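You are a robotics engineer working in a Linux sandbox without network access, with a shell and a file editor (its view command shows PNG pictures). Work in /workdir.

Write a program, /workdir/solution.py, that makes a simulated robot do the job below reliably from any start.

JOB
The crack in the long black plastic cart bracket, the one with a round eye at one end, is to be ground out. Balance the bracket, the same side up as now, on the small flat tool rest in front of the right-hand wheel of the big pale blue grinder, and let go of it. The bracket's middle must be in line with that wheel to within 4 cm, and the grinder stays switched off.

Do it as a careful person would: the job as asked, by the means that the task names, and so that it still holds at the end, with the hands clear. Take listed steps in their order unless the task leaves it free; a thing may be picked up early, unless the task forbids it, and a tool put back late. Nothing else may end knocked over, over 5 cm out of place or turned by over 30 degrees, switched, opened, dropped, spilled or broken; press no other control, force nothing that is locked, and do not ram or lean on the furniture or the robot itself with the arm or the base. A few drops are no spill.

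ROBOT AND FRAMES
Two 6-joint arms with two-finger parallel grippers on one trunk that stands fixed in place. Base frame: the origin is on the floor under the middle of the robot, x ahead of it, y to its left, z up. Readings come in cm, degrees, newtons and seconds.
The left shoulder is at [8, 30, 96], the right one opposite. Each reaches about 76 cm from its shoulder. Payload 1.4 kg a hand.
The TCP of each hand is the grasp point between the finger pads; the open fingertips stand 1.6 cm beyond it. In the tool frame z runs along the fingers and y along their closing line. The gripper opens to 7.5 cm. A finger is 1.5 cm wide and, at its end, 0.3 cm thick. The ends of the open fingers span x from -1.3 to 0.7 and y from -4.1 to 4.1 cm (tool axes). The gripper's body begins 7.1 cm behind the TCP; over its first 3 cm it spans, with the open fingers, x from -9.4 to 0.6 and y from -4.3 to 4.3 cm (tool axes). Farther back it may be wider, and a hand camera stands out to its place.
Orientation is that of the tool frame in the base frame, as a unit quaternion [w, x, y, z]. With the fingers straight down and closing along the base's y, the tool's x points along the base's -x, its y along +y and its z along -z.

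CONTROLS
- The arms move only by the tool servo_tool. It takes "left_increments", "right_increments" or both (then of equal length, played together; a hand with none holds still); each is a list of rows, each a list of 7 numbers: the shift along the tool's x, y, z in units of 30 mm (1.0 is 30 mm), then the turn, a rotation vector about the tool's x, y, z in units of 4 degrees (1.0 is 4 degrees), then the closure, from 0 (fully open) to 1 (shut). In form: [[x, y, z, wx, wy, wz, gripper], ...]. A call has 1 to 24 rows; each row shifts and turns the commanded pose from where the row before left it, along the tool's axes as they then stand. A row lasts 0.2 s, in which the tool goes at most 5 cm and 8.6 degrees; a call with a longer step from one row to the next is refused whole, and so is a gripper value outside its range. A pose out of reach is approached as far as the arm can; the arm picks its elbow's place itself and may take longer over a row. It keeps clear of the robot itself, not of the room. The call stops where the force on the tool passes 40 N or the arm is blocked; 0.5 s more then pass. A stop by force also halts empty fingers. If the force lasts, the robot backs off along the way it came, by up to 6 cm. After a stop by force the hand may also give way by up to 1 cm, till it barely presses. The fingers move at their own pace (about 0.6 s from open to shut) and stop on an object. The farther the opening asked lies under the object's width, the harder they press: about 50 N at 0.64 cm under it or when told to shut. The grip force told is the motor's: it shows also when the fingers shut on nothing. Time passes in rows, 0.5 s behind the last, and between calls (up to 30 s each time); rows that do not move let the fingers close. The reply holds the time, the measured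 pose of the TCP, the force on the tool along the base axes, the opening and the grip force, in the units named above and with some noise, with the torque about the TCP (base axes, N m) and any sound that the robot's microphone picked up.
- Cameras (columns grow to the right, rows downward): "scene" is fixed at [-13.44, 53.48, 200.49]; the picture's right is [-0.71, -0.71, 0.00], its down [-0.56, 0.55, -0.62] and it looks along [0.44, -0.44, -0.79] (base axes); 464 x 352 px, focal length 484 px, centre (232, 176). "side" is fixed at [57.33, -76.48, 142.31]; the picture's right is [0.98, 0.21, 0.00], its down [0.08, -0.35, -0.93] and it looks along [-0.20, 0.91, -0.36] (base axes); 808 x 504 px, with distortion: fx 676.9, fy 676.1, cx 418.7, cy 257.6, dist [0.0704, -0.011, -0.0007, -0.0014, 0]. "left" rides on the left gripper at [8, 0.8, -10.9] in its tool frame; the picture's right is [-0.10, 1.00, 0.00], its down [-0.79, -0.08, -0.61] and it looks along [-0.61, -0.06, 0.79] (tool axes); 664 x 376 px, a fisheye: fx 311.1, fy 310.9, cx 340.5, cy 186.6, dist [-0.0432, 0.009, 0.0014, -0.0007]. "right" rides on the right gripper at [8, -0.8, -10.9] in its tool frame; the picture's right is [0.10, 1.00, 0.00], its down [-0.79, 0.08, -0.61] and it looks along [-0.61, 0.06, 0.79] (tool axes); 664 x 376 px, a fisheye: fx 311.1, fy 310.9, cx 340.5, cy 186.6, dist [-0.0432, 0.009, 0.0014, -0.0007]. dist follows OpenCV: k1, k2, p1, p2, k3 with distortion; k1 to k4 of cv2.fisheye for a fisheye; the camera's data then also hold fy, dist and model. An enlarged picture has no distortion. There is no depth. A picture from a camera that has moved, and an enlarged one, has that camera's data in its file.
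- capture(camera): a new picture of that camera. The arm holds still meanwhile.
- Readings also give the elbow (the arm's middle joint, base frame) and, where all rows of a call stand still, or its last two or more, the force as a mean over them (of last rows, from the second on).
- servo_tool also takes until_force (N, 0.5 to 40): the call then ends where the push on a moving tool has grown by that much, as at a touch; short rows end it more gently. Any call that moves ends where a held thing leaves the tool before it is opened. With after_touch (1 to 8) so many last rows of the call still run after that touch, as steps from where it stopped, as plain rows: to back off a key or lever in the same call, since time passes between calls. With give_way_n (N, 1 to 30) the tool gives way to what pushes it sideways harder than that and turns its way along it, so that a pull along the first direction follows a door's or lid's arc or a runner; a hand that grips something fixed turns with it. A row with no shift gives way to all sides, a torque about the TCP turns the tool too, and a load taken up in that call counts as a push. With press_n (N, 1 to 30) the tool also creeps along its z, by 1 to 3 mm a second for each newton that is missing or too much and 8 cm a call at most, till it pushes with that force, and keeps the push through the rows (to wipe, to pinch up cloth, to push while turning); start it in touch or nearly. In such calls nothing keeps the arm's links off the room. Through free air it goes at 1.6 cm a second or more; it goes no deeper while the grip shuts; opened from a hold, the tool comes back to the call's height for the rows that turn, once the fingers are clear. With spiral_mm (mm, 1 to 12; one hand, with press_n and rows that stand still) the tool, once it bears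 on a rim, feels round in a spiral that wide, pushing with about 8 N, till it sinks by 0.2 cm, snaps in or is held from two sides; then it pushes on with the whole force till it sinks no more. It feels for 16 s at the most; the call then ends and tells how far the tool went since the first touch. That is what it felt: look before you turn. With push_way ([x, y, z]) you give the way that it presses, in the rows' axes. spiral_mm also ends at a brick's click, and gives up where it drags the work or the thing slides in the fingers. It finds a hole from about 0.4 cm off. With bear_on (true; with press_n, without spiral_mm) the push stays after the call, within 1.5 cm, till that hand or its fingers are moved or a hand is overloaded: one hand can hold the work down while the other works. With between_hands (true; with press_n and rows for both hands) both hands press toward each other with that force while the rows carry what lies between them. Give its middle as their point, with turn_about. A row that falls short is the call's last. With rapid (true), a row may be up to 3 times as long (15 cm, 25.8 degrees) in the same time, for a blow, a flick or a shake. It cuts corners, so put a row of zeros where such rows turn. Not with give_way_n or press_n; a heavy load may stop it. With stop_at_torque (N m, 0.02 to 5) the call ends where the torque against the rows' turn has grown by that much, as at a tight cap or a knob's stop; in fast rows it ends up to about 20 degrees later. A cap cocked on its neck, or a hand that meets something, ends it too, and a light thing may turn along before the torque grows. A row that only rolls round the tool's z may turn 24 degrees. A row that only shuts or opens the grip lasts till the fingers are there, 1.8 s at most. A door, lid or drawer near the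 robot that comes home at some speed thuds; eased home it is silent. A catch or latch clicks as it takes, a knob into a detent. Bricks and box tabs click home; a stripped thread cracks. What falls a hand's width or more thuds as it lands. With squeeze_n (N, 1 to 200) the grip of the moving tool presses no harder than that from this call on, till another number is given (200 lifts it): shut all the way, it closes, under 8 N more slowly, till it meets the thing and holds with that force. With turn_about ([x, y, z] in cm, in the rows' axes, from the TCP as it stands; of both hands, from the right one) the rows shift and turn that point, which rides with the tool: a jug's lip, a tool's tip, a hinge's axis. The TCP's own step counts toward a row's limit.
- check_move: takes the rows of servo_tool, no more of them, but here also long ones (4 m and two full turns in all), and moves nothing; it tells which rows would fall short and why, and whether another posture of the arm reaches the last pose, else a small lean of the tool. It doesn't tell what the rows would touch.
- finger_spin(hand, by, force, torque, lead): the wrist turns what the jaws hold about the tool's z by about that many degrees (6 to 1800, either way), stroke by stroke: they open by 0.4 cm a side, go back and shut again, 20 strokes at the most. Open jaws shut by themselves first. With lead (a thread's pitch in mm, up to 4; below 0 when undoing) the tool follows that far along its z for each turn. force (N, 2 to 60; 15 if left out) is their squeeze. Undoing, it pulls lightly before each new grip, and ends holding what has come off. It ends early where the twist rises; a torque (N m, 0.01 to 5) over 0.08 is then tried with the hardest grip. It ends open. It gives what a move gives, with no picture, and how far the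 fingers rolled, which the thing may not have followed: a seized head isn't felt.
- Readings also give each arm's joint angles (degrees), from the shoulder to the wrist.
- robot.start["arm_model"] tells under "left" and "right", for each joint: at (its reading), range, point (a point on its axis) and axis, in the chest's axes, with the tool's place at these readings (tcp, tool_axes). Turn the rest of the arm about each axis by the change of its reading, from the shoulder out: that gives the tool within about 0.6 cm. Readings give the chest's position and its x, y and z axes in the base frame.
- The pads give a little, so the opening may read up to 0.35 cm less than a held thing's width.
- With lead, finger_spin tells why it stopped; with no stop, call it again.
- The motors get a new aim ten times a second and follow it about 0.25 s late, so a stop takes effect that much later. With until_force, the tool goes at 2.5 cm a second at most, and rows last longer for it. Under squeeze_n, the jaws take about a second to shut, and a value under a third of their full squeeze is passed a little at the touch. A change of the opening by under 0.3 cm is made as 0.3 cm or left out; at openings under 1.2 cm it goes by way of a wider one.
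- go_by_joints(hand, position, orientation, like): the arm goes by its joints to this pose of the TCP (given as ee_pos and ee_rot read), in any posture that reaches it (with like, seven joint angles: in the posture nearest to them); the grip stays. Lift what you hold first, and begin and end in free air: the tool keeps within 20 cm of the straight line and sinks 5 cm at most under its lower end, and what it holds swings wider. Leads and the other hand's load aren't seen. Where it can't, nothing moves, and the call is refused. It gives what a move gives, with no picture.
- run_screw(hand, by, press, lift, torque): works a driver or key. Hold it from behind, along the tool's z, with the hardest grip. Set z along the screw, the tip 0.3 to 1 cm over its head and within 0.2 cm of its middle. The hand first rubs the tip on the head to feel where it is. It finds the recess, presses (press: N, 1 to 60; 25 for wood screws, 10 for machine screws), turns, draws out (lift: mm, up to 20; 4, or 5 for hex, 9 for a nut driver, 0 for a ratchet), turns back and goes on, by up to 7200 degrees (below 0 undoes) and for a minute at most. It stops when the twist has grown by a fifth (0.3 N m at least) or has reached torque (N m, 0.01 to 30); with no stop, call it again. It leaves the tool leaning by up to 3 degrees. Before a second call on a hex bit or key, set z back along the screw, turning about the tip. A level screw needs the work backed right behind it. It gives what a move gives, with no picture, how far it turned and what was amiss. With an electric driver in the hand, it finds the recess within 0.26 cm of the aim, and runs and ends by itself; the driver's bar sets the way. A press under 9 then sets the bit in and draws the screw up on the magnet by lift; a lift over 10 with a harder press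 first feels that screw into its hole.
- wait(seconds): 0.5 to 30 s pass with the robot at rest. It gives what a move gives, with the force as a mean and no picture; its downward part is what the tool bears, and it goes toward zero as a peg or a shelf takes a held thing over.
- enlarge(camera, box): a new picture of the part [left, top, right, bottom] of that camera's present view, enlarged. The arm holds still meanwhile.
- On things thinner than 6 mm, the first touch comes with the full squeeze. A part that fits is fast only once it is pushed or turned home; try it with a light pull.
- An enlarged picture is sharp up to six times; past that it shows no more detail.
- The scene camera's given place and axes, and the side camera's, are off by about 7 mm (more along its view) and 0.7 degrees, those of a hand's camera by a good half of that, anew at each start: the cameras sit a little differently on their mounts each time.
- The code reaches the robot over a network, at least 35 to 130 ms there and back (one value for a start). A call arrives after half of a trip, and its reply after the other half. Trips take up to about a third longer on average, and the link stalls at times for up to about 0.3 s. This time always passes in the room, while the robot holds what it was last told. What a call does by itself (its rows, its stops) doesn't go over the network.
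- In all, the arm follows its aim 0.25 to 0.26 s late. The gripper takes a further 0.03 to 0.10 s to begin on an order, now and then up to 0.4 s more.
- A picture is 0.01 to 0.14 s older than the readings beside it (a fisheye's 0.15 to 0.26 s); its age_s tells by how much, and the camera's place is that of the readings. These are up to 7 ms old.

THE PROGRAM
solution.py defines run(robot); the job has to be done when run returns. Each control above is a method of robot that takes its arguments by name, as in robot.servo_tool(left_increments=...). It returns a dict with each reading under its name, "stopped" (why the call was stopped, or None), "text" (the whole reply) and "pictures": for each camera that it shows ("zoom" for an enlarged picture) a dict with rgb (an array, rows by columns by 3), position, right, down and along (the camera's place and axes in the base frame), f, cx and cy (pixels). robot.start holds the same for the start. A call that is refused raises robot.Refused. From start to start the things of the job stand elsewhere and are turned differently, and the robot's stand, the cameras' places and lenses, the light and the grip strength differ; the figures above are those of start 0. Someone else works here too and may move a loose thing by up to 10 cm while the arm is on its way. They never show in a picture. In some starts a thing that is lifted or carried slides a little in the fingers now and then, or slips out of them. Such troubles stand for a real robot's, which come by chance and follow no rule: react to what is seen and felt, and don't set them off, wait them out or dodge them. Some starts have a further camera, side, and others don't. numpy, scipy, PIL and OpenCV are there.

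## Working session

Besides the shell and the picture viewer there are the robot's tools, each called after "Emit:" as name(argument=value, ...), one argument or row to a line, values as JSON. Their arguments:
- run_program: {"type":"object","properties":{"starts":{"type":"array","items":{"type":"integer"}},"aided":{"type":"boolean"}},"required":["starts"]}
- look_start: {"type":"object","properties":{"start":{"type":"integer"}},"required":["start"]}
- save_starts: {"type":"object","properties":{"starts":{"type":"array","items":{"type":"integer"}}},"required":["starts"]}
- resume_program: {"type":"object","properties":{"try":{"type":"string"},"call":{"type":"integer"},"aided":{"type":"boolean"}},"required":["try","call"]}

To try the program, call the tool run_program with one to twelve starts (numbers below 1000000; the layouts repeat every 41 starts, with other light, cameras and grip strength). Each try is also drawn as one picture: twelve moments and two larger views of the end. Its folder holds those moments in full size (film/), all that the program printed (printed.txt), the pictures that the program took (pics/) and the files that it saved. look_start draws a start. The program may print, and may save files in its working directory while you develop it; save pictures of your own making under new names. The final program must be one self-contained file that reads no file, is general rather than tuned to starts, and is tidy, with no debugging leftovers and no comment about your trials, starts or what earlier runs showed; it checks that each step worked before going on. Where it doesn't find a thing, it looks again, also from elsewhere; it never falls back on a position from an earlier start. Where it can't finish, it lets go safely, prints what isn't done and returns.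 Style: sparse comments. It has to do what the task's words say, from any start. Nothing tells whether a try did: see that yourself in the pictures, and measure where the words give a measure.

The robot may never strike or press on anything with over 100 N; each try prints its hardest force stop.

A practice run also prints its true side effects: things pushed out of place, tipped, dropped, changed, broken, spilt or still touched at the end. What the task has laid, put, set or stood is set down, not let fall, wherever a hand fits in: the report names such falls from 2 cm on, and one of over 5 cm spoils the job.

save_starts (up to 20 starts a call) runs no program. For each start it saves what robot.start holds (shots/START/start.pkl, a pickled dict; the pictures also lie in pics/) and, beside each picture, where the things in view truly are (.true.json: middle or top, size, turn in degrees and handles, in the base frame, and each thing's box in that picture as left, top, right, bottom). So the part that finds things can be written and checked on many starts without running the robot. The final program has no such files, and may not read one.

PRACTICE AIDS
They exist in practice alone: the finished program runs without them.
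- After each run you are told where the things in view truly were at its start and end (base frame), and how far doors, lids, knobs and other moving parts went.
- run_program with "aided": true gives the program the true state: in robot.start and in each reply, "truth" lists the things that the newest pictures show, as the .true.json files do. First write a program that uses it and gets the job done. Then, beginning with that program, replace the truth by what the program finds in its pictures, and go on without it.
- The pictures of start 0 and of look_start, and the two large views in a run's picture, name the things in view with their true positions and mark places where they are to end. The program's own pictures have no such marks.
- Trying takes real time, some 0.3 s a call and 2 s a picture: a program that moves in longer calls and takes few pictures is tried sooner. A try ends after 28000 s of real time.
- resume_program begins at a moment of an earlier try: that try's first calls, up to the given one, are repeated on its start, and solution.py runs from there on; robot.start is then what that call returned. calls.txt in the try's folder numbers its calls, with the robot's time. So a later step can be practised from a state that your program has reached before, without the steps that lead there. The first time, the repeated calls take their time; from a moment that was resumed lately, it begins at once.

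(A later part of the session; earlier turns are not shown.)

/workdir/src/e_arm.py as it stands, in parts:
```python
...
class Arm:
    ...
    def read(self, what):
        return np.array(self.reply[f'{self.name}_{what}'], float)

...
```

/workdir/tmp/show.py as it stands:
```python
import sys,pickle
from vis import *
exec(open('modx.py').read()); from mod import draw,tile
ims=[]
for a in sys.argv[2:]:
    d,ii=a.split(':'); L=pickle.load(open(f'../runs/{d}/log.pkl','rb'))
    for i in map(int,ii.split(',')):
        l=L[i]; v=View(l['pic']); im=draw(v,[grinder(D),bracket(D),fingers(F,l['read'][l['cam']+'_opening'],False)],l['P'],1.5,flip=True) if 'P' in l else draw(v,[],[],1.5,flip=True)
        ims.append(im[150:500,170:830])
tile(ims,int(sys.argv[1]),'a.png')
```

```bash
cd /workdir; cat > src/n.py <<'E'
import sys,re
for a in sys.argv[1:]:
    d,*r=a.split(':'); lo,hi=map(int,r[0].split('-')) if r else (0,999); n=0
    print('==',d)
    for l in open(f'/workdir/runs/{d}/notes.txt'):
        w=l.split()
        if w[0].isdigit(): n=int(w[0])
        if lo<=n<=hi: print(re.sub(r'\s+',' ',re.sub(r'\[\s+','[',l)).replace(' ]',']').replace('0.','.').strip()[:150])
E
python3 src/n.py 013_start6 013_start11 013_start5:0-16
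```

```text
== 013_start6
calib .81 [-.06 -.26 13.77]
0 r locate .75 [61.33 14.02 86.91] yaw 1.7
1 r survey t14 [.75] match .38 tip [21.48 -18.95 17.41] mid [-13.18 -6.98 1.9] ypr -94 -0 0 o7.5 TRUE [-13. -6.9 1.9] -93 0 dx1.0/.8
calib .78 [.18 -.3 14.03]
2 l locate .74 [63.24 15.34 9.01] yaw 3.7
3 l survey t29 [.76] match .39 tip [-8. -2.75 17.9] mid [-12.93 -7.07 1.9] ypr -93 0 0 o7.5 TRUE [-13. -6.9 1.9] -93 0 dx.5/1.4
4 l approa t37 [.74] match .40 tip [-.6 -11.11 1.1] mid [-13.22 -6.98 1.9] ypr -93 -0 -0 o6.4 TRUE [-13. -6.9 1.9] -93 0 dx.9/1.6
5 l approa t43 [.72 .81] tip [-.12 -6.12 7.02] mid [-13.07 -6.95 1.9] ypr -93 -0 -0 o6.4 TRUE [-13. -6.9 1.9] -93 0 dx.2/1.1
6 l approa t45 [.67 .79] tip [-.39 -2.42 4.71] mid [-13.04 -6.93 1.9] ypr -94 -0 0 o6.4 TRUE [-13. -6.9 1.9] -93 0 dx.3/.5
7 l approa t47 [.71 .79] tip [-.22 .13 4.26] mid [-12.96 -6.96 1.9] ypr -93 -0 -0 o6.4 TRUE [-13. -6.9 1.9] -93 0 dx.2/.4
8 l grasp t48 [.72 .79] tip [-.01 .63 4.35] mid [-12.97 -6.95 1.9] ypr -93 0 -0 o6.4 TRUE [-13. -6.9 1.9] -93 0 dx.2/.2
9 l grasp t50 [.72 .79] tip [-.26 .36 3.86] mid [-12.97 -6.95 1.9] ypr -93 0 -0 o6.4 TRUE [-13. -6.9 1.9] -93 0 dx.1/.1
10 l grasp t52 [.72 .8] tip [.02 .38 4.06] mid [-12.96 -6.95 1.9] ypr -93 0 0 o6.4 TRUE [-13. -6.9 1.9] -93 0 dx.1/.1
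11 l grasp t54 [.72 .81] tip [-.07 .08 3.48] mid [-13.03 -6.99 1.9] ypr -93 0 0 o6.4 TRUE [-13. -6.9 1.9] -93 0 dx.2/.6
12 l grasp t55 [.68 .76] tip [.11 .19 3.18] mid [-12.97 -6.94 1.9] ypr -93 0 0 o6.4 TRUE [-13. -6.9 1.9] -93 0 dx.1/.3
13 l grasp t57 [.71 .72] tip [.1 .01 2.68] mid [-12.94 -6.93 1.9] ypr -94 0 0 o6.4 TRUE [-13. -6.9 1.9] -93 0 dx.1/.1
14 l grasp t62 [.72 .72] tip [-.07 -.05 2.6] mid [-12.83 -7.11 1.9] ypr -94 0 -0 o4.7 TRUE [-13. -7.1 1.9] -93 0 dx.1/.4
15 l bring t64 [.73 .71] tip [-.08 .08 2.64] mid [-13.17 -7.07 1.82] ypr -90 -0 2 o4.7 TRUE [-13.5 -7.2 1.9] -89 1 dx.4/1.1
16 l bring t66 [.71 .72] tip [-.07 .1 2.64] mid [-13.84 -6.9 1.87] ypr -90 -0 0 o4.7 TRUE [-14.2 -7.1 2.] -89 3 dx.1/.3
17 l bring t68 [.73 .74] tip [-.11 .27 2.57] mid [-13.71 -7.07 2.03] ypr -89 -1 3 o4.7 TRUE [-14.1 -7.2 2.1] -89 4 dx.1/.4
18 l bring t70 [.69 .69] tip [-.08 .81 2.93] mid [-14.55 -7.2 2.] ypr -89 -1 -4 o4.7 TRUE [-14.6 -7.4 2.3] -91 8 dx.2/.7
19 l bring t72 [.71 .65] tip [-.11 1.19 2.94] mid [-13.7 -5.21 3.57] ypr -88 1 -1 o4.7 TRUE [-13.5 -5.3 3.8] -91 5 dx.2/.6
20 l bring t76 [.8 .68] tip [-.09 1.53 2.92] mid [-14.7 -5.1 16.91] ypr -88 -0 -1 o4.7 TRUE [-14.1 -5. 17.] -93 4 dx.5/1.4
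21 l bring t78 [.8 .64] tip [-.09 1.6 2.86] mid [-13.81 -5.06 17.76] ypr -89 -0 1 o4.7 TRUE [-13.2 -4.9 17.9] -94 3 dx.1/.8
22 l bring t81 [.81 .67] tip [-.1 1.75 2.86] mid [-12.75 -13.51 17.69] ypr -90 -1 0 o4.7 TRUE [-12. -13.4 17.8] -95 4 dx.8/.5
23 l bring t84 [.81 .67] tip [-.13 1.83 2.88] mid [-12.71 -23.16 17.32] ypr -90 -1 0 o4.7 TRUE [-11.9 -23. 17.5] -95 4 dx.7/.2
24 l bring t86 [.81 .7] tip [-.13 1.86 2.91] mid [-12.86 -23.18 16.31] ypr -90 -1 -0 o4.7 TRUE [-12. -23.1 16.5] -95 4 dx.0/.2
25 l bring t88 [.79 .7] tip [-.13 1.76 2.9] mid [-12.82 -23.22 15.37] ypr -91 0 1 o4.7 TRUE [-12. -23.2 15.4] -95 4 dx.1/1.0
26 l bring t90 [.8 .71] tip [-.13 1.82 2.88] mid [-12.84 -23.27 15.34] ypr -90 1 0 o4.7 TRUE [-12. -23.2 15.4] -95 4 dx.0/.3
27 l bring t92 [.8 .7] tip [-.14 1.75 2.9] mid [-12.83 -23.24 15.33] ypr -90 1 0 o4.7 TRUE [-12. -23.2 15.4] -95 4 dx.0/.3
28 l advanc t106 [.77 .77] tip [1.39 -13.4 8.45] mid [-12.54 -23.19 15.2] ypr -89 0 -0 o6.3 TRUE [-12.1 -23.2 15.3] -95 0 dx1.2/1.0
== 013_start11
calib .82 [.04 .04 13.95]
0 r locate .76 [71.61 17.54 92.27] yaw 3.6
1 r survey t14 [.73] match .39 tip [-8.92 -18.16 17.39] mid [-13.18 -4.35 1.9] ypr 84 -0 0 o7.5 TRUE [-13. -4.3 1.9] 85 0 dx1.0/1.2
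2 r approa t22 [.73] match .39 tip [.51 -12.13 1.29] mid [-13.38 -4.12 1.9] ypr 85 0 0 o6.4 TRUE [-13. -4.3 1.9] 85 0 dx.6/1.4
3 r approa t28 [.74 .72] tip [1.1 -5.98 7.5] mid [-13.2 -4.16 1.9] ypr 85 0 0 o6.4 TRUE [-13. -4.3 1.9] 85 0 dx.6/3.3
4 r approa t30 [.74 .68] tip [-.08 -2.26 5.09] mid [-13.08 -4.3 1.9] ypr 85 -0 0 o6.4 TRUE [-13. -4.3 1.9] 85 0 dx.2/.5
5 r approa t32 [.74 .68] tip [.31 .06 4.32] mid [-13.05 -4.41 1.9] ypr 85 -0 -0 o6.4 TRUE [-13. -4.3 1.9] 85 0 dx.1/.2
6 r grasp t33 [.76 .67] tip [-.01 .64 4.21] mid [-13.06 -4.42 1.9] ypr 85 -0 0 o6.4 TRUE [-13. -4.3 1.9] 85 0 dx.0/.1
7 r grasp t35 [.75 .67] tip [.01 .66 4.18] mid [-13.08 -4.45 1.9] ypr 85 -0 0 o6.4 TRUE [-13. -4.3 1.9] 85 0 dx.1/.2
8 r grasp t36 [.74 .71] tip [-.07 .62 3.95] mid [-13.09 -4.47 1.9] ypr 85 -0 0 o6.4 TRUE [-13. -4.3 1.9] 85 0 dx.1/.2
9 r grasp t38 [.74 .69] tip [-.16 .47 3.64] mid [-13.07 -4.47 1.9] ypr 85 -0 0 o6.4 TRUE [-13. -4.3 1.9] 85 0 dx.1/.2
10 r grasp t40 [.71 .68] tip [-.18 .43 3.15] mid [-13.05 -4.45 1.9] ypr 85 -0 0 o6.4 TRUE [-13. -4.3 1.9] 85 0 dx.0/.1
11 r grasp t41 [.71 .69] tip [-.14 .44 3.06] mid [-13.05 -4.42 1.9] ypr 86 -0 0 o6.4 TRUE [-13. -4.3 1.9] 85 0 dx.0/.0
12 r grasp t43 [.71 .67] tip [-.07 .42 3.04] mid [-13.03 -4.37 1.9] ypr 86 -0 0 o6.4 TRUE [-12.9 -4.2 1.9] 85 0 dx.0/.2
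13 r grasp t47 [.71 .67] tip [-. .43 3.07] mid [-13.03 -4.35 1.9] ypr 86 -0 0 o4.7 TRUE [-12.9 -4.2 1.9] 85 0 dx.0/.2
14 r bring t50 [.78 .71] tip [-. .37 2.98] mid [-13.22 -3.79 1.83] ypr 90 0 -2 o4.7 TRUE [-13.5 -3.9 1.9] 89 0 dx.5/1.0
15 r bring t52 [.74 .7] tip [-. .36 2.95] mid [-13.84 -4.29 2.01] ypr 92 -1 0 o4.7 TRUE [-14.1 -4. 2.] 91 2 dx.3/.9
16 r bring t53 [.77 .7] tip [-.01 .34 2.93] mid [-13.09 -3.59 2.09] ypr 90 -1 1 o4.7 TRUE [-13.3 -3.4 2.] 89 3 dx.2/.3
17 r bring t55 [.76 .72] tip [. .33 2.9] mid [-12.98 -3.1 2.09] ypr 90 -1 0 o4.7 TRUE [-13.2 -2.9 2.] 89 3 dx.1/.1
18 r bring t56 [.75 .69] tip [-. .25 2.82] mid [-12.67 -2.86 2.17] ypr 90 -1 -1 o4.7 TRUE [-12.9 -2.6 2.1] 89 3 dx.0/.1
19 r bring t58 [.74 .7] tip [.01 .21 2.78] mid [-12.7 -2.87 2.26] ypr 90 -0 -1 o4.7 TRUE [-12.9 -2.6 2.1] 88 3 dx.1/.1
20 r survey t77 [.73] match .42 tip [-.08 -2.72 14.86] mid [-13.02 -2.42 1.9] ypr 89 0 0 o7.5 TRUE [-12.9 -2.5 1.9] 89 0 dx1.0/3.2
21 r approa t84 [.72] match .37 tip [.61 -11.96 9.95] mid [-13.33 -2.41 1.9] ypr 89 0 -0 o6.4 TRUE [-12.9 -2.5 1.9] 89 0 dx.6/1.0
22 r approa t89 [.73 .82] tip [.25 -5.83 7.12] mid [-13.02 -2.54 1.9] ypr 88 0 0 o6.4 TRUE [-12.9 -2.5 1.9] 89 0 dx.3/1.8
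23 r approa t91 [.72 .73] tip [-.05 -2.33 4.89] mid [-12.95 -2.59 1.9] ypr 88 -0 0 o6.4 TRUE [-12.9 -2.5 1.9] 89 0 dx.2/.4
24 r approa t93 [.74 .75] tip [.25 .03 4.42] mid [-13.09 -2.66 1.9] ypr 89 0 0 o6.4 TRUE [-12.9 -2.5 1.9] 89 0 dx.2/.7
25 r grasp t95 [.72 .76] tip [.09 .42 4.27] mid [-13.13 -2.68 1.9] ypr 89 0 -0 o6.4 TRUE [-12.9 -2.5 1.9] 89 0 dx.0/.4
26 r grasp t96 [.74 .78] tip [-.23 .09 3.46] mid [-13.14 -2.65 1.9] ypr 89 0 -0 o6.4 TRUE [-12.9 -2.5 1.9] 89 0 dx.1/.6
27 r grasp t98 [.75 .78] tip [.07 .47 4.02] mid [-13.15 -2.69 1.9] ypr 89 0 -0 o6.4 TRUE [-12.9 -2.5 1.9] 89 0 dx.1/.4
28 r grasp t100 [.75 .74] tip [-.13 .23 3.53] mid [-13.12 -2.67 1.9] ypr 89 0 -0 o6.4 TRUE [-12.9 -2.5 1.9] 89 0 dx.0/.2
29 r grasp t102 [.75 .74] tip [-.03 .18 3.29] mid [-13.1 -2.67 1.9] ypr 89 0 -0 o6.4 TRUE [-12.9 -2.5 1.9] 89 0 dx.0/.1
30 r grasp t103 [.74 .71] tip [-.03 .18 3.07] mid [-13.16 -2.65 1.9] ypr 89 0 -0 o6.4 TRUE [-12.9 -2.5 1.9] 89 0 dx.1/.2
31 r grasp t105 [.7 .69] tip [.02 .23 2.65] mid [-13.22 -2.6 1.9] ypr 89 0 -0 o6.4 TRUE [-12.9 -2.5 1.9] 89 0 dx.0/.5
32 r grasp t109 [.71 .67] tip [-.03 .25 2.66] mid [-13.3 -2.59 1.9] ypr 90 0 -0 o4.7 TRUE [-12.9 -2.5 1.9] 89 0 dx.1/.4
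33 r bring t111 [.77 .73] tip [-.02 .12 2.47] mid [-12.88 -2.58 2.07] ypr 90 0 -6 o4.7 TRUE [-12.9 -2.5 1.9] 89 0 dx.3/1.7
34 r bring t114 [.76 .73] tip [.05 .22 2.46] mid [-13.18 -2.47 2.16] ypr 89 -1 -2 o4.7 TRUE [-13.5 -2.5 2.1] 88 5 dx.2/1.2
35 r bring t116 [.68 .62] tip [.04 .3 2.53] mid [-13.82 -2.42 2.44] ypr 90 0 1 o4.7 TRUE [-14. -2.5 2.2] 89 9 dx.1/.9
36 r bring t117 [.71 .72] tip [.05 .27 2.47] mid [-13.95 -2.64 2.56] ypr 91 -1 2 o4.7 TRUE [-14.1 -2.6 2.3] 90 9 dx.1/.8
37 r bring t119 [.72 .7] tip [.04 .17 2.45] mid [-14.14 -3. 2.64] ypr 92 -1 2 o4.7 TRUE [-14.2 -2.9 2.3] 90 8 dx.1/.9
38 r bring t124 [.79 .66] tip [.02 .15 2.45] mid [-13.52 -3.52 17.74] ypr 90 -1 -1 o4.7 TRUE [-13.8 -3.5 17.5] 88 6 dx.4/1.1
39 r bring t125 [.76 .65] tip [.03 .15 2.46] mid [-13.17 -2.97 17.43] ypr 89 -0 0 o4.7 TRUE [-13.6 -3.1 17.1] 88 7 dx.2/1.2
40 r bring t128 [.78 .67] tip [.06 .16 2.45] mid [-14.51 -8.14 16.24] ypr 96 4 -0 o4.7 TRUE [-14.7 -8.1 16.1] 94 9 dx.4/1.7
41 r bring t132 [.79 .71] tip [-.01 .11 2.44] mid [-12.76 -25.45 17.22] ypr 85 -3 2 o4.7 TRUE [-12.9 -25.4 17.] 84 8 dx1.0/.6
42 r bring t135 [.78 .7] tip [.02 .17 2.44] mid [-13.56 -22.44 17.14] ypr 89 -1 0 o4.7 TRUE [-13.7 -22.5 17.] 88 7 dx.2/.6
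43 r bring t137 [.79 .72] tip [-.03 .24 2.46] mid [-13.27 -21.76 17.91] ypr 90 1 -2 o4.7 TRUE [-13.4 -21.7 17.7] 89 5 dx.1/.4
44 r bring t139 [.79 .73] tip [-.02 .21 2.45] mid [-12.75 -21.46 16.11] ypr 91 0 -0 o4.7 TRUE [-13.1 -21.6 16.] 89 7 dx.4/.5
45 r bring t140 [.79 .73] tip [-.01 .23 2.46] mid [-13.08 -21.68 15.74] ypr 89 0 0 o4.7 TRUE [-13.1 -21.7 15.6] 89 7 dx.5/.8
46 r bring t142 [.8 .74] tip [-.02 .2 2.45] mid [-13.11 -22.03 15.75] ypr 90 0 0 o4.7 TRUE [-12.9 -21.9 15.5] 89 7 dx.3/.4
47 r bring t144 [.78 .73] tip [-.02 .17 2.46] mid [-13.14 -22.04 15.75] ypr 90 0 -0 o4.7 TRUE [-12.9 -21.9 15.5] 90 7 dx.2/.3
48 r bring t145 [.77 .74] tip [-.03 .18 2.46] mid [-12.96 -21.94 15.78] ypr 89 0 -1 o4.7 TRUE [-12.4 -21.7 15.6] 90 6 dx.4/1.2
49 r bring t147 [.79 .73] tip [-.02 .18 2.46] mid [-12.58 -21.85 15.7] ypr 91 -0 -1 o4.7 TRUE [-12.1 -21.6 15.5] 91 6 dx.1/.8
50 r bring t149 [.77 .73] tip [-.03 .21 2.47] mid [-12.93 -22.01 15.72] ypr 90 0 -0 o4.7 TRUE [-12. -21.6 15.5] 91 6 dx.5/.8
51 r bring t150 [.76 .74] tip [-.04 .2 2.47] mid [-13.26 -22.13 15.72] ypr 89 0 -0 o4.7 TRUE [-12. -21.6 15.5] 91 6 dx.4/.6
52 r bring t152 [.78 .69] tip [-.04 .21 2.35] mid [-12.84 -21.93 15.82] ypr 90 -0 -1 o4.7 TRUE [-12. -21.5 15.5] 92 7 dx.3/.6
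SETBACK the right arm stopped in row 3 (right hand): the force on the tool passed its limit at 40 N (the readings are from after the stop); the comman
53 r put_ba t155 [.78 .68] tip [-.03 .21 2.32] mid [-12.87 -21.87 15.86] ypr 90 -1 -1 o4.7 TRUE [-12.1 -21.5 15.5] 92 8 dx.1/.3
54 r bring t157 [.78 .69] tip [-.04 .16 2.32] mid [-13.26 -21.96 15.92] ypr 91 -1 1 o4.7 TRUE [-12.6 -21.7 15.6] 92 10 dx.2/.3
55 r bring t158 [.77 .67] tip [-.04 .14 2.32] mid [-12.9 -21.84 15.92] ypr 92 -1 1 o4.7 TRUE [-13. -21.7 15.6] 91 11 dx1.0/1.8
56 r bring t160 [.78 .67] tip [-.05 .03 2.3] mid [-13.28 -22.03 17.13] ypr 90 -0 1 o4.7 TRUE [-13.5 -22.1 16.9] 89 10 dx.2/.4
57 r bring t165 [.74 .65] tip [. .09 2.34] mid [-14.04 -2.87 18.47] ypr 89 -1 -2 o4.7 TRUE [-14.9 -3. 18.1] 89 8 dx.5/1.3
58 r bring t167 [.78 .64] tip [-.05 .21 2.36] mid [-14.05 -2.31 17.7] ypr 89 -0 -1 o4.7 TRUE [-14.9 -2.5 17.4] 90 9 dx.3/.2
59 r bring t172 [.66 .72] tip [.05 .15 2.33] mid [-12.95 -2.17 3.37] ypr 91 -0 1 o4.7 TRUE [-14. -2.8 2.8] 91 10 dx.5/.9
60 r bring t173 [.76 .69] tip [.05 .15 2.33] mid [-13.35 -3.05 2.55] ypr 91 1 -1 o4.7 TRUE [-13.8 -3. 2.4] 90 9 dx1.0/1.1
61 r bring t175 [.76 .68] tip [.07 .18 2.34] mid [-12.76 -3.06 2.51] ypr 90 0 -1 o4.7 TRUE [-13.2 -3. 2.3] 89 10 dx.1/.3
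62 r bring t177 [.76 .66] tip [.05 .1 2.37] mid [-12.4 -2.83 2.52] ypr 90 1 -1 o4.7 TRUE [-13. -3. 2.3] 88 10 dx.1/.4
63 r bring t178 [.75 .67] tip [.07 .12 2.36] mid [-12.46 -2.91 2.52] ypr 89 0 -1 o4.7 TRUE [-13.1 -3. 2.3] 88 10 dx.1/.2
64 r bring t180 [.75 .66] tip [.06 .14 2.35] mid [-12.52 -2.96 2.51] ypr 89 0 -0 o4.7 TRUE [-13.1 -3. 2.3] 88 10 dx.1/.3
65 r bring t182 [.73 .67] tip [.05 .21 2.37] mid [-12.57 -2.89 2.49] ypr 89 0 -1 o4.7 TRUE [-13.1 -3. 2.3] 89 10 dx.1/.2
66 r bring t184 [.76 .67] tip [.07 .17 2.38] mid [-12.54 -2.93 2.48] ypr 89 0 -1 o4.7 TRUE [-13.1 -2.9 2.3] 89 10 dx.1/.1
67 r bring t185 [.76 .66] tip [.07 .22 2.41] mid [-12.72 -2.96 2.46] ypr 89 0 -1 o4.7 TRUE [-13.2 -2.9 2.3] 89 10 dx.1/.3
68 r bring t187 [.75 .66] tip [.06 .27 2.42] mid [-12.71 -2.96 2.46] ypr 89 0 -0 o4.7 TRUE [-13.2 -2.9 2.3] 89 10 dx.0/.3
69 r bring t188 [.73 .69] tip [.04 .26 2.42] mid [-12.86 -2.91 2.4] ypr 90 0 -0 o4.7 TRUE [-13.3 -2.9 2.3] 90 10 dx.0/.1
70 r bring t190 [.74 .68] tip [.05 .26 2.43] mid [-12.62 -2.61 2.39] ypr 90 0 -1 o4.7 TRUE [-13.3 -2.8 2.3] 90 10 dx.3/.8
71 r bring t192 [.73 .69] tip [.07 .28 2.43] mid [-12.58 -2.59 2.38] ypr 89 0 -1 o4.7 TRUE [-13.3 -2.8 2.3] 90 10 dx.0/.2
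72 r survey t210 [.74] match .28 tip [-19.34 -14. 13.9] mid [-14.64 -2.81 1.9] ypr 83 0 0 o7.5 TRUE [-14.9 -2.8 1.9] 83 0 dx1.7/3.3
73 r approa t218 [.75] match .34 tip [-.12 -12.8 1.58] mid [-15.36 -2.62 1.9] ypr 83 0 0 o6.4 TRUE [-14.9 -2.8 1.9] 83 0 dx1.7/2.5
74 r approa t223 [.71 .75] tip [1.12 -5.91 7.69] mid [-15.51 -2.34 1.9] ypr 84 -0 -0 o6.4 TRUE [-14.9 -2.8 1.9] 83 0 dx.9/1.1
75 r approa t225 [.67 .63] tip [-.22 -2.04 4.82] mid [-15.68 -2.55 1.9] ypr 85 -0 -0 o6.4 TRUE [-14.9 -2.8 1.9] 83 0 dx.3/1.3
76 r approa t227 [.59 .69] tip [.41 .56 4.75] mid [-16.11 -2.51 1.9] ypr 86 -0 -0 o6.4 TRUE [-14.9 -2.8 1.9] 83 0 dx.3/.9
77 r grasp t228 [.58 .71] tip [.34 .76 4.27] mid [-16.42 -2.47 1.9] ypr 86 -0 -0 o6.4 TRUE [-14.9 -2.8 1.9] 83 0 dx.2/1.4
78 r grasp t230 [.59 .71] tip [.02 .36 3.64] mid [-16.68 -2.38 1.9] ypr 86 -0 -0 o6.4 TRUE [-15. -2.8 1.9] 83 4 dx.3/1.9
79 r grasp t232 [.6 .72] tip [-.31 .37 3.76] mid [-16.85 -2.15 1.9] ypr 86 -0 -0 o6.4 TRUE [-14.9 -2.8 1.9] 83 2 dx.2/.7
80 r grasp t234 [.6 .73] tip [-.05 .49 3.81] mid [-17. -2.28 1.9] ypr 86 -0 -0 o6.4 TRUE [-14.9 -2.8 1.9] 83 0 dx.1/.3
81 r grasp t236 [.63 .72] tip [.11 .18 3.86] mid [-17.03 -2.31 1.9] ypr 86 -0 0 o6.4 TRUE [-14.9 -2.8 1.9] 83 0 dx.1/.3
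82 r grasp t237 [.62 .72] tip [.07 .06 3.89] mid [-17.08 -2.39 1.9] ypr 86 -0 0 o6.4 TRUE [-14.9 -2.8 1.9] 83 0 dx.2/.6
83 r grasp t239 [.62 .74] tip [.15 .12 3.88] mid [-17.2 -2.44 1.9] ypr 86 -0 0 o6.4 TRUE [-14.9 -2.8 1.9] 83 0 dx.1/.5
84 r grasp t240 [.61 .72] tip [-.01 .14 3.69] mid [-17.56 -2.46 1.9] ypr 86 -0 0 o6.4 TRUE [-15.2 -2.8 2.] 83 10 dx.3/1.0
85 r grasp t242 [.61 .72] tip [.03 .25 3.78] mid [-17.66 -2.49 1.9] ypr 87 -0 0 o6.4 TRUE [-15. -2.8 1.9] 83 3 dx.2/.3
SETBACK something is in the way of the hand
86 r survey t254 [.73] match .28 tip [-12.68 -14.31 16.25] mid [-15.01 -3.02 1.9] ypr 82 0 -0 o7.5 TRUE [-14.8 -2.9 1.9] 83 0 dx1.7/5.9
87 r approa t262 [.76] match .34 tip [-.18 -12.16 1.74] mid [-15.19 -2.66 1.9] ypr 83 -0 -0 o6.4 TRUE [-14.8 -2.9 1.9] 83 0 dx.3/1.5
88 r approa t267 [.73 .77] tip [.87 -6.26 8.] mid [-15.08 -2.7 1.9] ypr 83 -0 0 o6.4 TRUE [-14.8 -2.9 1.9] 83 0 dx.4/2.3
89 r approa t269 [.71 .69] tip [-.3 -2.23 4.88] mid [-14.98 -2.9 1.9] ypr 83 -0 -0 o6.4 TRUE [-14.8 -2.9 1.9] 83 0 dx.2/.6
90 r approa t270 [.72 .68] tip [.23 -.01 4.3] mid [-15. -2.93 1.9] ypr 83 -0 0 o6.4 TRUE [-14.8 -2.9 1.9] 83 0 dx.2/.4
91 r grasp t272 [.72 .72] tip [.37 .41 4.69] mid [-15. -2.93 1.9] ypr 83 -0 0 o6.4 TRUE [-14.8 -2.9 1.9] 83 0 dx.0/.3
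92 r grasp t274 [.69 .72] tip [.06 .37 3.8] mid [-15.09 -2.98 1.9] ypr 83 -0 0 o6.4 TRUE [-14.8 -2.9 1.9] 83 0 dx.1/.1
93 r grasp t275 [.74 .72] tip [-.19 .11 3.26] mid [-15.13 -3.04 1.9] ypr 83 -0 0 o6.4 TRUE [-14.8 -2.9 1.9] 83 0 dx.2/.5
94 r grasp t277 [.74 .73] tip [-.06 .45 3.6] mid [-15.36 -3.07 1.9] ypr 83 -0 0 o6.4 TRUE [-14.8 -2.9 1.9] 83 0 dx.2/.8
95 r grasp t279 [.72 .68] tip [-.24 .34 2.98] mid [-15.22 -3.02 1.9] ypr 83 -0 0 o6.4 TRUE [-14.8 -2.9 1.9] 83 0 dx.1/.7
96 r grasp t280 [.7 .66] tip [-.05 .54 2.98] mid [-15.17 -3.22 1.9] ypr 83 -0 0 o6.4 TRUE [-14.8 -2.9 1.9] 83 0 dx.4/.8
97 r grasp t282 [.67 .67] tip [-.22 .4 2.83] mid [-15.1 -3.06 1.9] ypr 82 -0 0 o6.4 TRUE [-14.8 -2.9 1.9] 83 1 dx.1/.7
98 r grasp t284 [.74 .67] tip [-.15 -.12 2.73] mid [-15.22 -2.99 1.9] ypr 83 -0 0 o6.3 TRUE [-14.8 -2.8 1.9] 83 2 dx.4/1.1
99 r grasp t285 [.73 .68] tip [-.12 -.15 2.81] mid [-15.12 -2.91 1.9] ypr 83 -0 0 o6.4 TRUE [-14.8 -2.8 1.9] 83 0 dx.1/.2
100 r grasp t287 [.7 .7] tip [.33 -.1 2.85] mid [-15.07 -2.8 1.9] ypr 83 -0 0 o6.4 TRUE [-14.8 -2.7 1.9] 83 0 dx.2/.4
101 r grasp t289 [.65 .69] tip [.35 .06 2.92] mid [-14.8 -2.85 1.9] ypr 83 -0 0 o6.4 TRUE [-14.8 -2.7 1.9] 83 0 dx.3/.9
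102 r grasp t291 [.68 .69] tip [.13 .05 2.79] mid [-14.71 -2.8 1.9] ypr 83 -0 0 o6.4 TRUE [-14.8 -2.7 1.9] 83 0 dx.0/.2
103 r grasp t292 [.68 .69] tip [-.05 .17 2.75] mid [-14.67 -2.8 1.9] ypr 83 -0 0 o6.4 TRUE [-14.8 -2.7 1.9] 83 0 dx.1/.2
104 r grasp t297 [.66 .69] tip [-.03 .26 2.74] mid [-14.68 -2.83 1.9] ypr 83 -0 0 o4.7 TRUE [-14.7 -2.7 1.9] 83 0 dx.0/.1
105 r bring t300 [.74 .69] tip [-.01 .59 2.86] mid [-15.28 -2.53 1.67] ypr 88 1 -3 o4.7 TRUE [-15.3 -2.6 1.9] 89 0 dx.4/.9
106 r bring t302 [.71 .68] tip [-.05 .76 2.89] mid [-15.78 -2.56 1.7] ypr 91 0 -1 o4.7 TRUE [-15.6 -2.9 2.] 90 4 dx.2/1.0
107 r bring t304 [.75 .68] tip [-.13 .89 2.83] mid [-16.75 -3.16 1.96] ypr 93 -2 1 o4.7 TRUE [-15.8 -3.2 2.4] 90 6 dx.4/1.0
108 r bring t306 [.77 .69] tip [-.15 .92 2.82] mid [-16.16 -3.35 2.01] ypr 91 -2 2 o4.7 TRUE [-15. -3.4 2.3] 87 6 dx.2/1.0
109 r bring t308 [.8 .74] tip [-.11 .92 2.82] mid [-13.52 -2.7 2.91] ypr 88 -0 0 o4.7 TRUE [-12.8 -2.9 3.1] 86 5 dx.4/.7
110 r bring t309 [.77 .73] tip [-.14 .87 2.82] mid [-13.35 -2.68 2.86] ypr 90 -0 0 o4.7 TRUE [-12.7 -2.8 3.1] 88 5 dx.0/.2
111 r bring t314 [.8 .69] tip [-.14 .83 2.83] mid [-13.9 -3.2 18.05] ypr 89 1 1 o4.7 TRUE [-13.2 -3.4 18.1] 88 4 dx.3/1.1
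112 r bring t315 [.8 .68] tip [-.18 .91 2.84] mid [-13.6 -3. 17.14] ypr 90 -0 -0 o4.7 TRUE [-12.8 -3.2 17.3] 88 4 dx.2/.4
113 r bring t319 [.8 .69] tip [-.12 1.02 2.93] mid [-12.47 -11.92 15.41] ypr 87 -0 2 o4.7 TRUE [-12. -12.1 15.6] 88 6 dx.6/.5
114 r bring t322 [.79 .67] tip [-.07 .96 2.88] mid [-12.93 -22.2 17.11] ypr 88 2 1 o4.7 TRUE [-12.6 -22.3 17.2] 90 5 dx.5/1.2
115 r bring t324 [.8 .63] tip [-.11 .87 2.78] mid [-12.91 -22.05 16.81] ypr 90 0 -1 o4.7 TRUE [-12.6 -22.1 16.8] 93 4 dx.1/.3
116 r bring t326 [.8 .63] tip [-.08 .86 2.77] mid [-12.73 -22.01 16.65] ypr 90 0 -2 o4.7 TRUE [-12.5 -22.2 16.7] 92 3 dx.1/.4
117 r bring t328 [.8 .65] tip [-.07 .98 2.92] mid [-13.15 -22.18 16.07] ypr 90 -0 1 o4.7 TRUE [-12.7 -22.3 16.2] 92 4 dx.2/.3
118 r bring t330 [.79 .65] tip [-.07 .99 2.92] mid [-12.8 -21.9 15.87] ypr 90 -0 0 o4.7 TRUE [-12.5 -22. 16.1] 92 4 dx.1/.2
119 r bring t331 [.79 .66] tip [-.07 1.05 2.92] mid [-13.05 -21.95 15.36] ypr 89 0 -0 o4.7 TRUE [-12.4 -22. 15.4] 92 4 dx.4/.5
120 r bring t333 [.8 .67] tip [-.06 1.1 2.93] mid [-13.18 -21.77 15.33] ypr 89 1 -1 o4.7 TRUE [-12.4 -21.7 15.4] 93 3 dx.2/.2
121 r bring t334 [.77 .69] tip [-.08 1.12 2.87] mid [-13.25 -21.58 15.36] ypr 89 1 -1 o4.7 TRUE [-12.2 -21.5 15.4] 94 3 dx.5/1.0
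122 r advanc t348 [.76 .78] tip [-.21 -12.61 8.51] mid [-13.29 -21.5 15.2] ypr 89 -0 0 o6.3 TRUE [-12.1 -21.4 15.3] 94 0 dx.4/.8
== 013_start5
calib .79 [.41 -.01 13.25]
0 r locate .74 [65.79 11.4 9.4] yaw 2.1
1 r survey t14 [.74] match .38 tip [-7.32 -2. 17.64] mid [-12.27 -5.2 1.9] ypr 89 -0 0 o7.5 TRUE [-12.1 -5.2 1.9] 89 0 dx.2/.5
2 r approa t22 [.63] match .34 tip [.34 -11.97 1.78] mid [-13.76 -5.29 1.9] ypr 87 -0 -0 o6.4 TRUE [-12.1 -5.2 1.9] 89 0 dx1.8/2.1
SETBACK the bracket is not where it was
3 r survey t32 [.71] match .38 tip [3.52 -18.37 12.93] mid [-12.25 -5.15 1.9] ypr 89 -0 -0 o7.5 TRUE [-12.1 -5.2 1.9] 89 0 dx1.5/2.1
4 r approa t39 [.65] match .32 tip [.32 -11.77 1.62] mid [-13.77 -5.03 1.9] ypr 86 0 0 o6.4 TRUE [-12.1 -5.2 1.9] 89 0 dx1.5/1.8
SETBACK the bracket is not where it was
5 r survey t50 [.69] match .35 tip [-15.16 -17.73 13.64] mid [-12.3 -5.22 1.9] ypr 89 0 0 o7.5 TRUE [-12.1 -5.2 1.9] 89 0 dx2.0/1.8
6 r approa t58 [.64] match .28 tip [-.37 -12.39 9.46] mid [-12.57 -4.98 1.9] ypr 89 -0 -0 o6.4 TRUE [-12.1 -5.2 1.9] 89 0 dx.5/1.5
7 r approa t64 [.76 .66] tip [.9 -6.35 7.81] mid [-12.33 -5.04 1.9] ypr 89 -0 0 o6.4 TRUE [-12.1 -5.2 1.9] 89 0 dx.5/2.0
8 r approa t66 [.73 .71] tip [-.13 -2.61 4.98] mid [-12.15 -5.19 1.9] ypr 89 -0 0 o6.4 TRUE [-12.1 -5.2 1.9] 89 0 dx.2/.9
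9 r approa t68 [.7 .68] tip [.26 -.14 4.24] mid [-12.04 -5.14 1.9] ypr 90 0 -0 o6.4 TRUE [-12.1 -5.2 1.9] 89 0 dx.3/.3
10 r grasp t70 [.71 .67] tip [.11 .52 4.02] mid [-11.98 -5.12 1.9] ypr 90 0 -0 o6.4 TRUE [-12.1 -5.2 1.9] 89 0 dx.1/.2
11 r grasp t71 [.73 .66] tip [.16 .63 4.] mid [-11.93 -5.1 1.9] ypr 89 0 0 o6.4 TRUE [-12.1 -5.2 1.9] 89 0 dx.1/.2
12 r grasp t73 [.72 .67] tip [.02 .55 3.72] mid [-11.91 -5.12 1.9] ypr 89 -0 -0 o6.4 TRUE [-12.1 -5.2 1.9] 89 0 dx.1/.2
13 r grasp t74 [.71 .67] tip [-.01 .53 3.63] mid [-11.87 -5.1 1.9] ypr 89 -0 -0 o6.4 TRUE [-12.1 -5.2 1.9] 89 0 dx.0/.2
14 r grasp t76 [.73 .64] tip [-.11 .44 3.11] mid [-11.84 -5.06 1.9] ypr 89 0 0 o6.4 TRUE [-12.1 -5.2 1.9] 89 0 dx.1/.1
15 r grasp t78 [.76 .65] tip [-.1 .46 2.99] mid [-11.77 -5.06 1.9] ypr 89 -0 0 o6.4 TRUE [-12.1 -5.2 1.9] 89 0 dx.1/.4
16 r grasp t82 [.75 .64] tip [-.01 .49 2.98] mid [-11.75 -5.08 1.9] ypr 89 -0 0 o4.7 TRUE [-12.1 -5.2 1.9] 89 0 dx.0/.1
```

```bash
cd /workdir/src; sed -i "s/.replace('0.','.')//" n.py; python3 - <<'E'
s=open('n.py').read()
s=s.replace("print(re.sub(r'\\s+',' ',","print(re.sub(r'(?<![0-9])0\\.','.',re.sub(r'\\s+',' ',").replace(".replace(' ]',']').strip()[:150])",".replace(' ]',']').strip())[:150])")
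open('n.py','w').write(s)
E
python3 n.py 013_start6:14-14; python3 show.py 2 1.35 013_start6:14,18,20,25 013_start11:36,45
```

```text
== 013_start6
14 l grasp t62 [.72 .72] tip [-.07 -.05 2.6] mid [-12.83 -7.11 1.9] ypr -94 0 -0 o4.7 TRUE [-13. -7.1 1.9] -93 0 dx.1/.4
```

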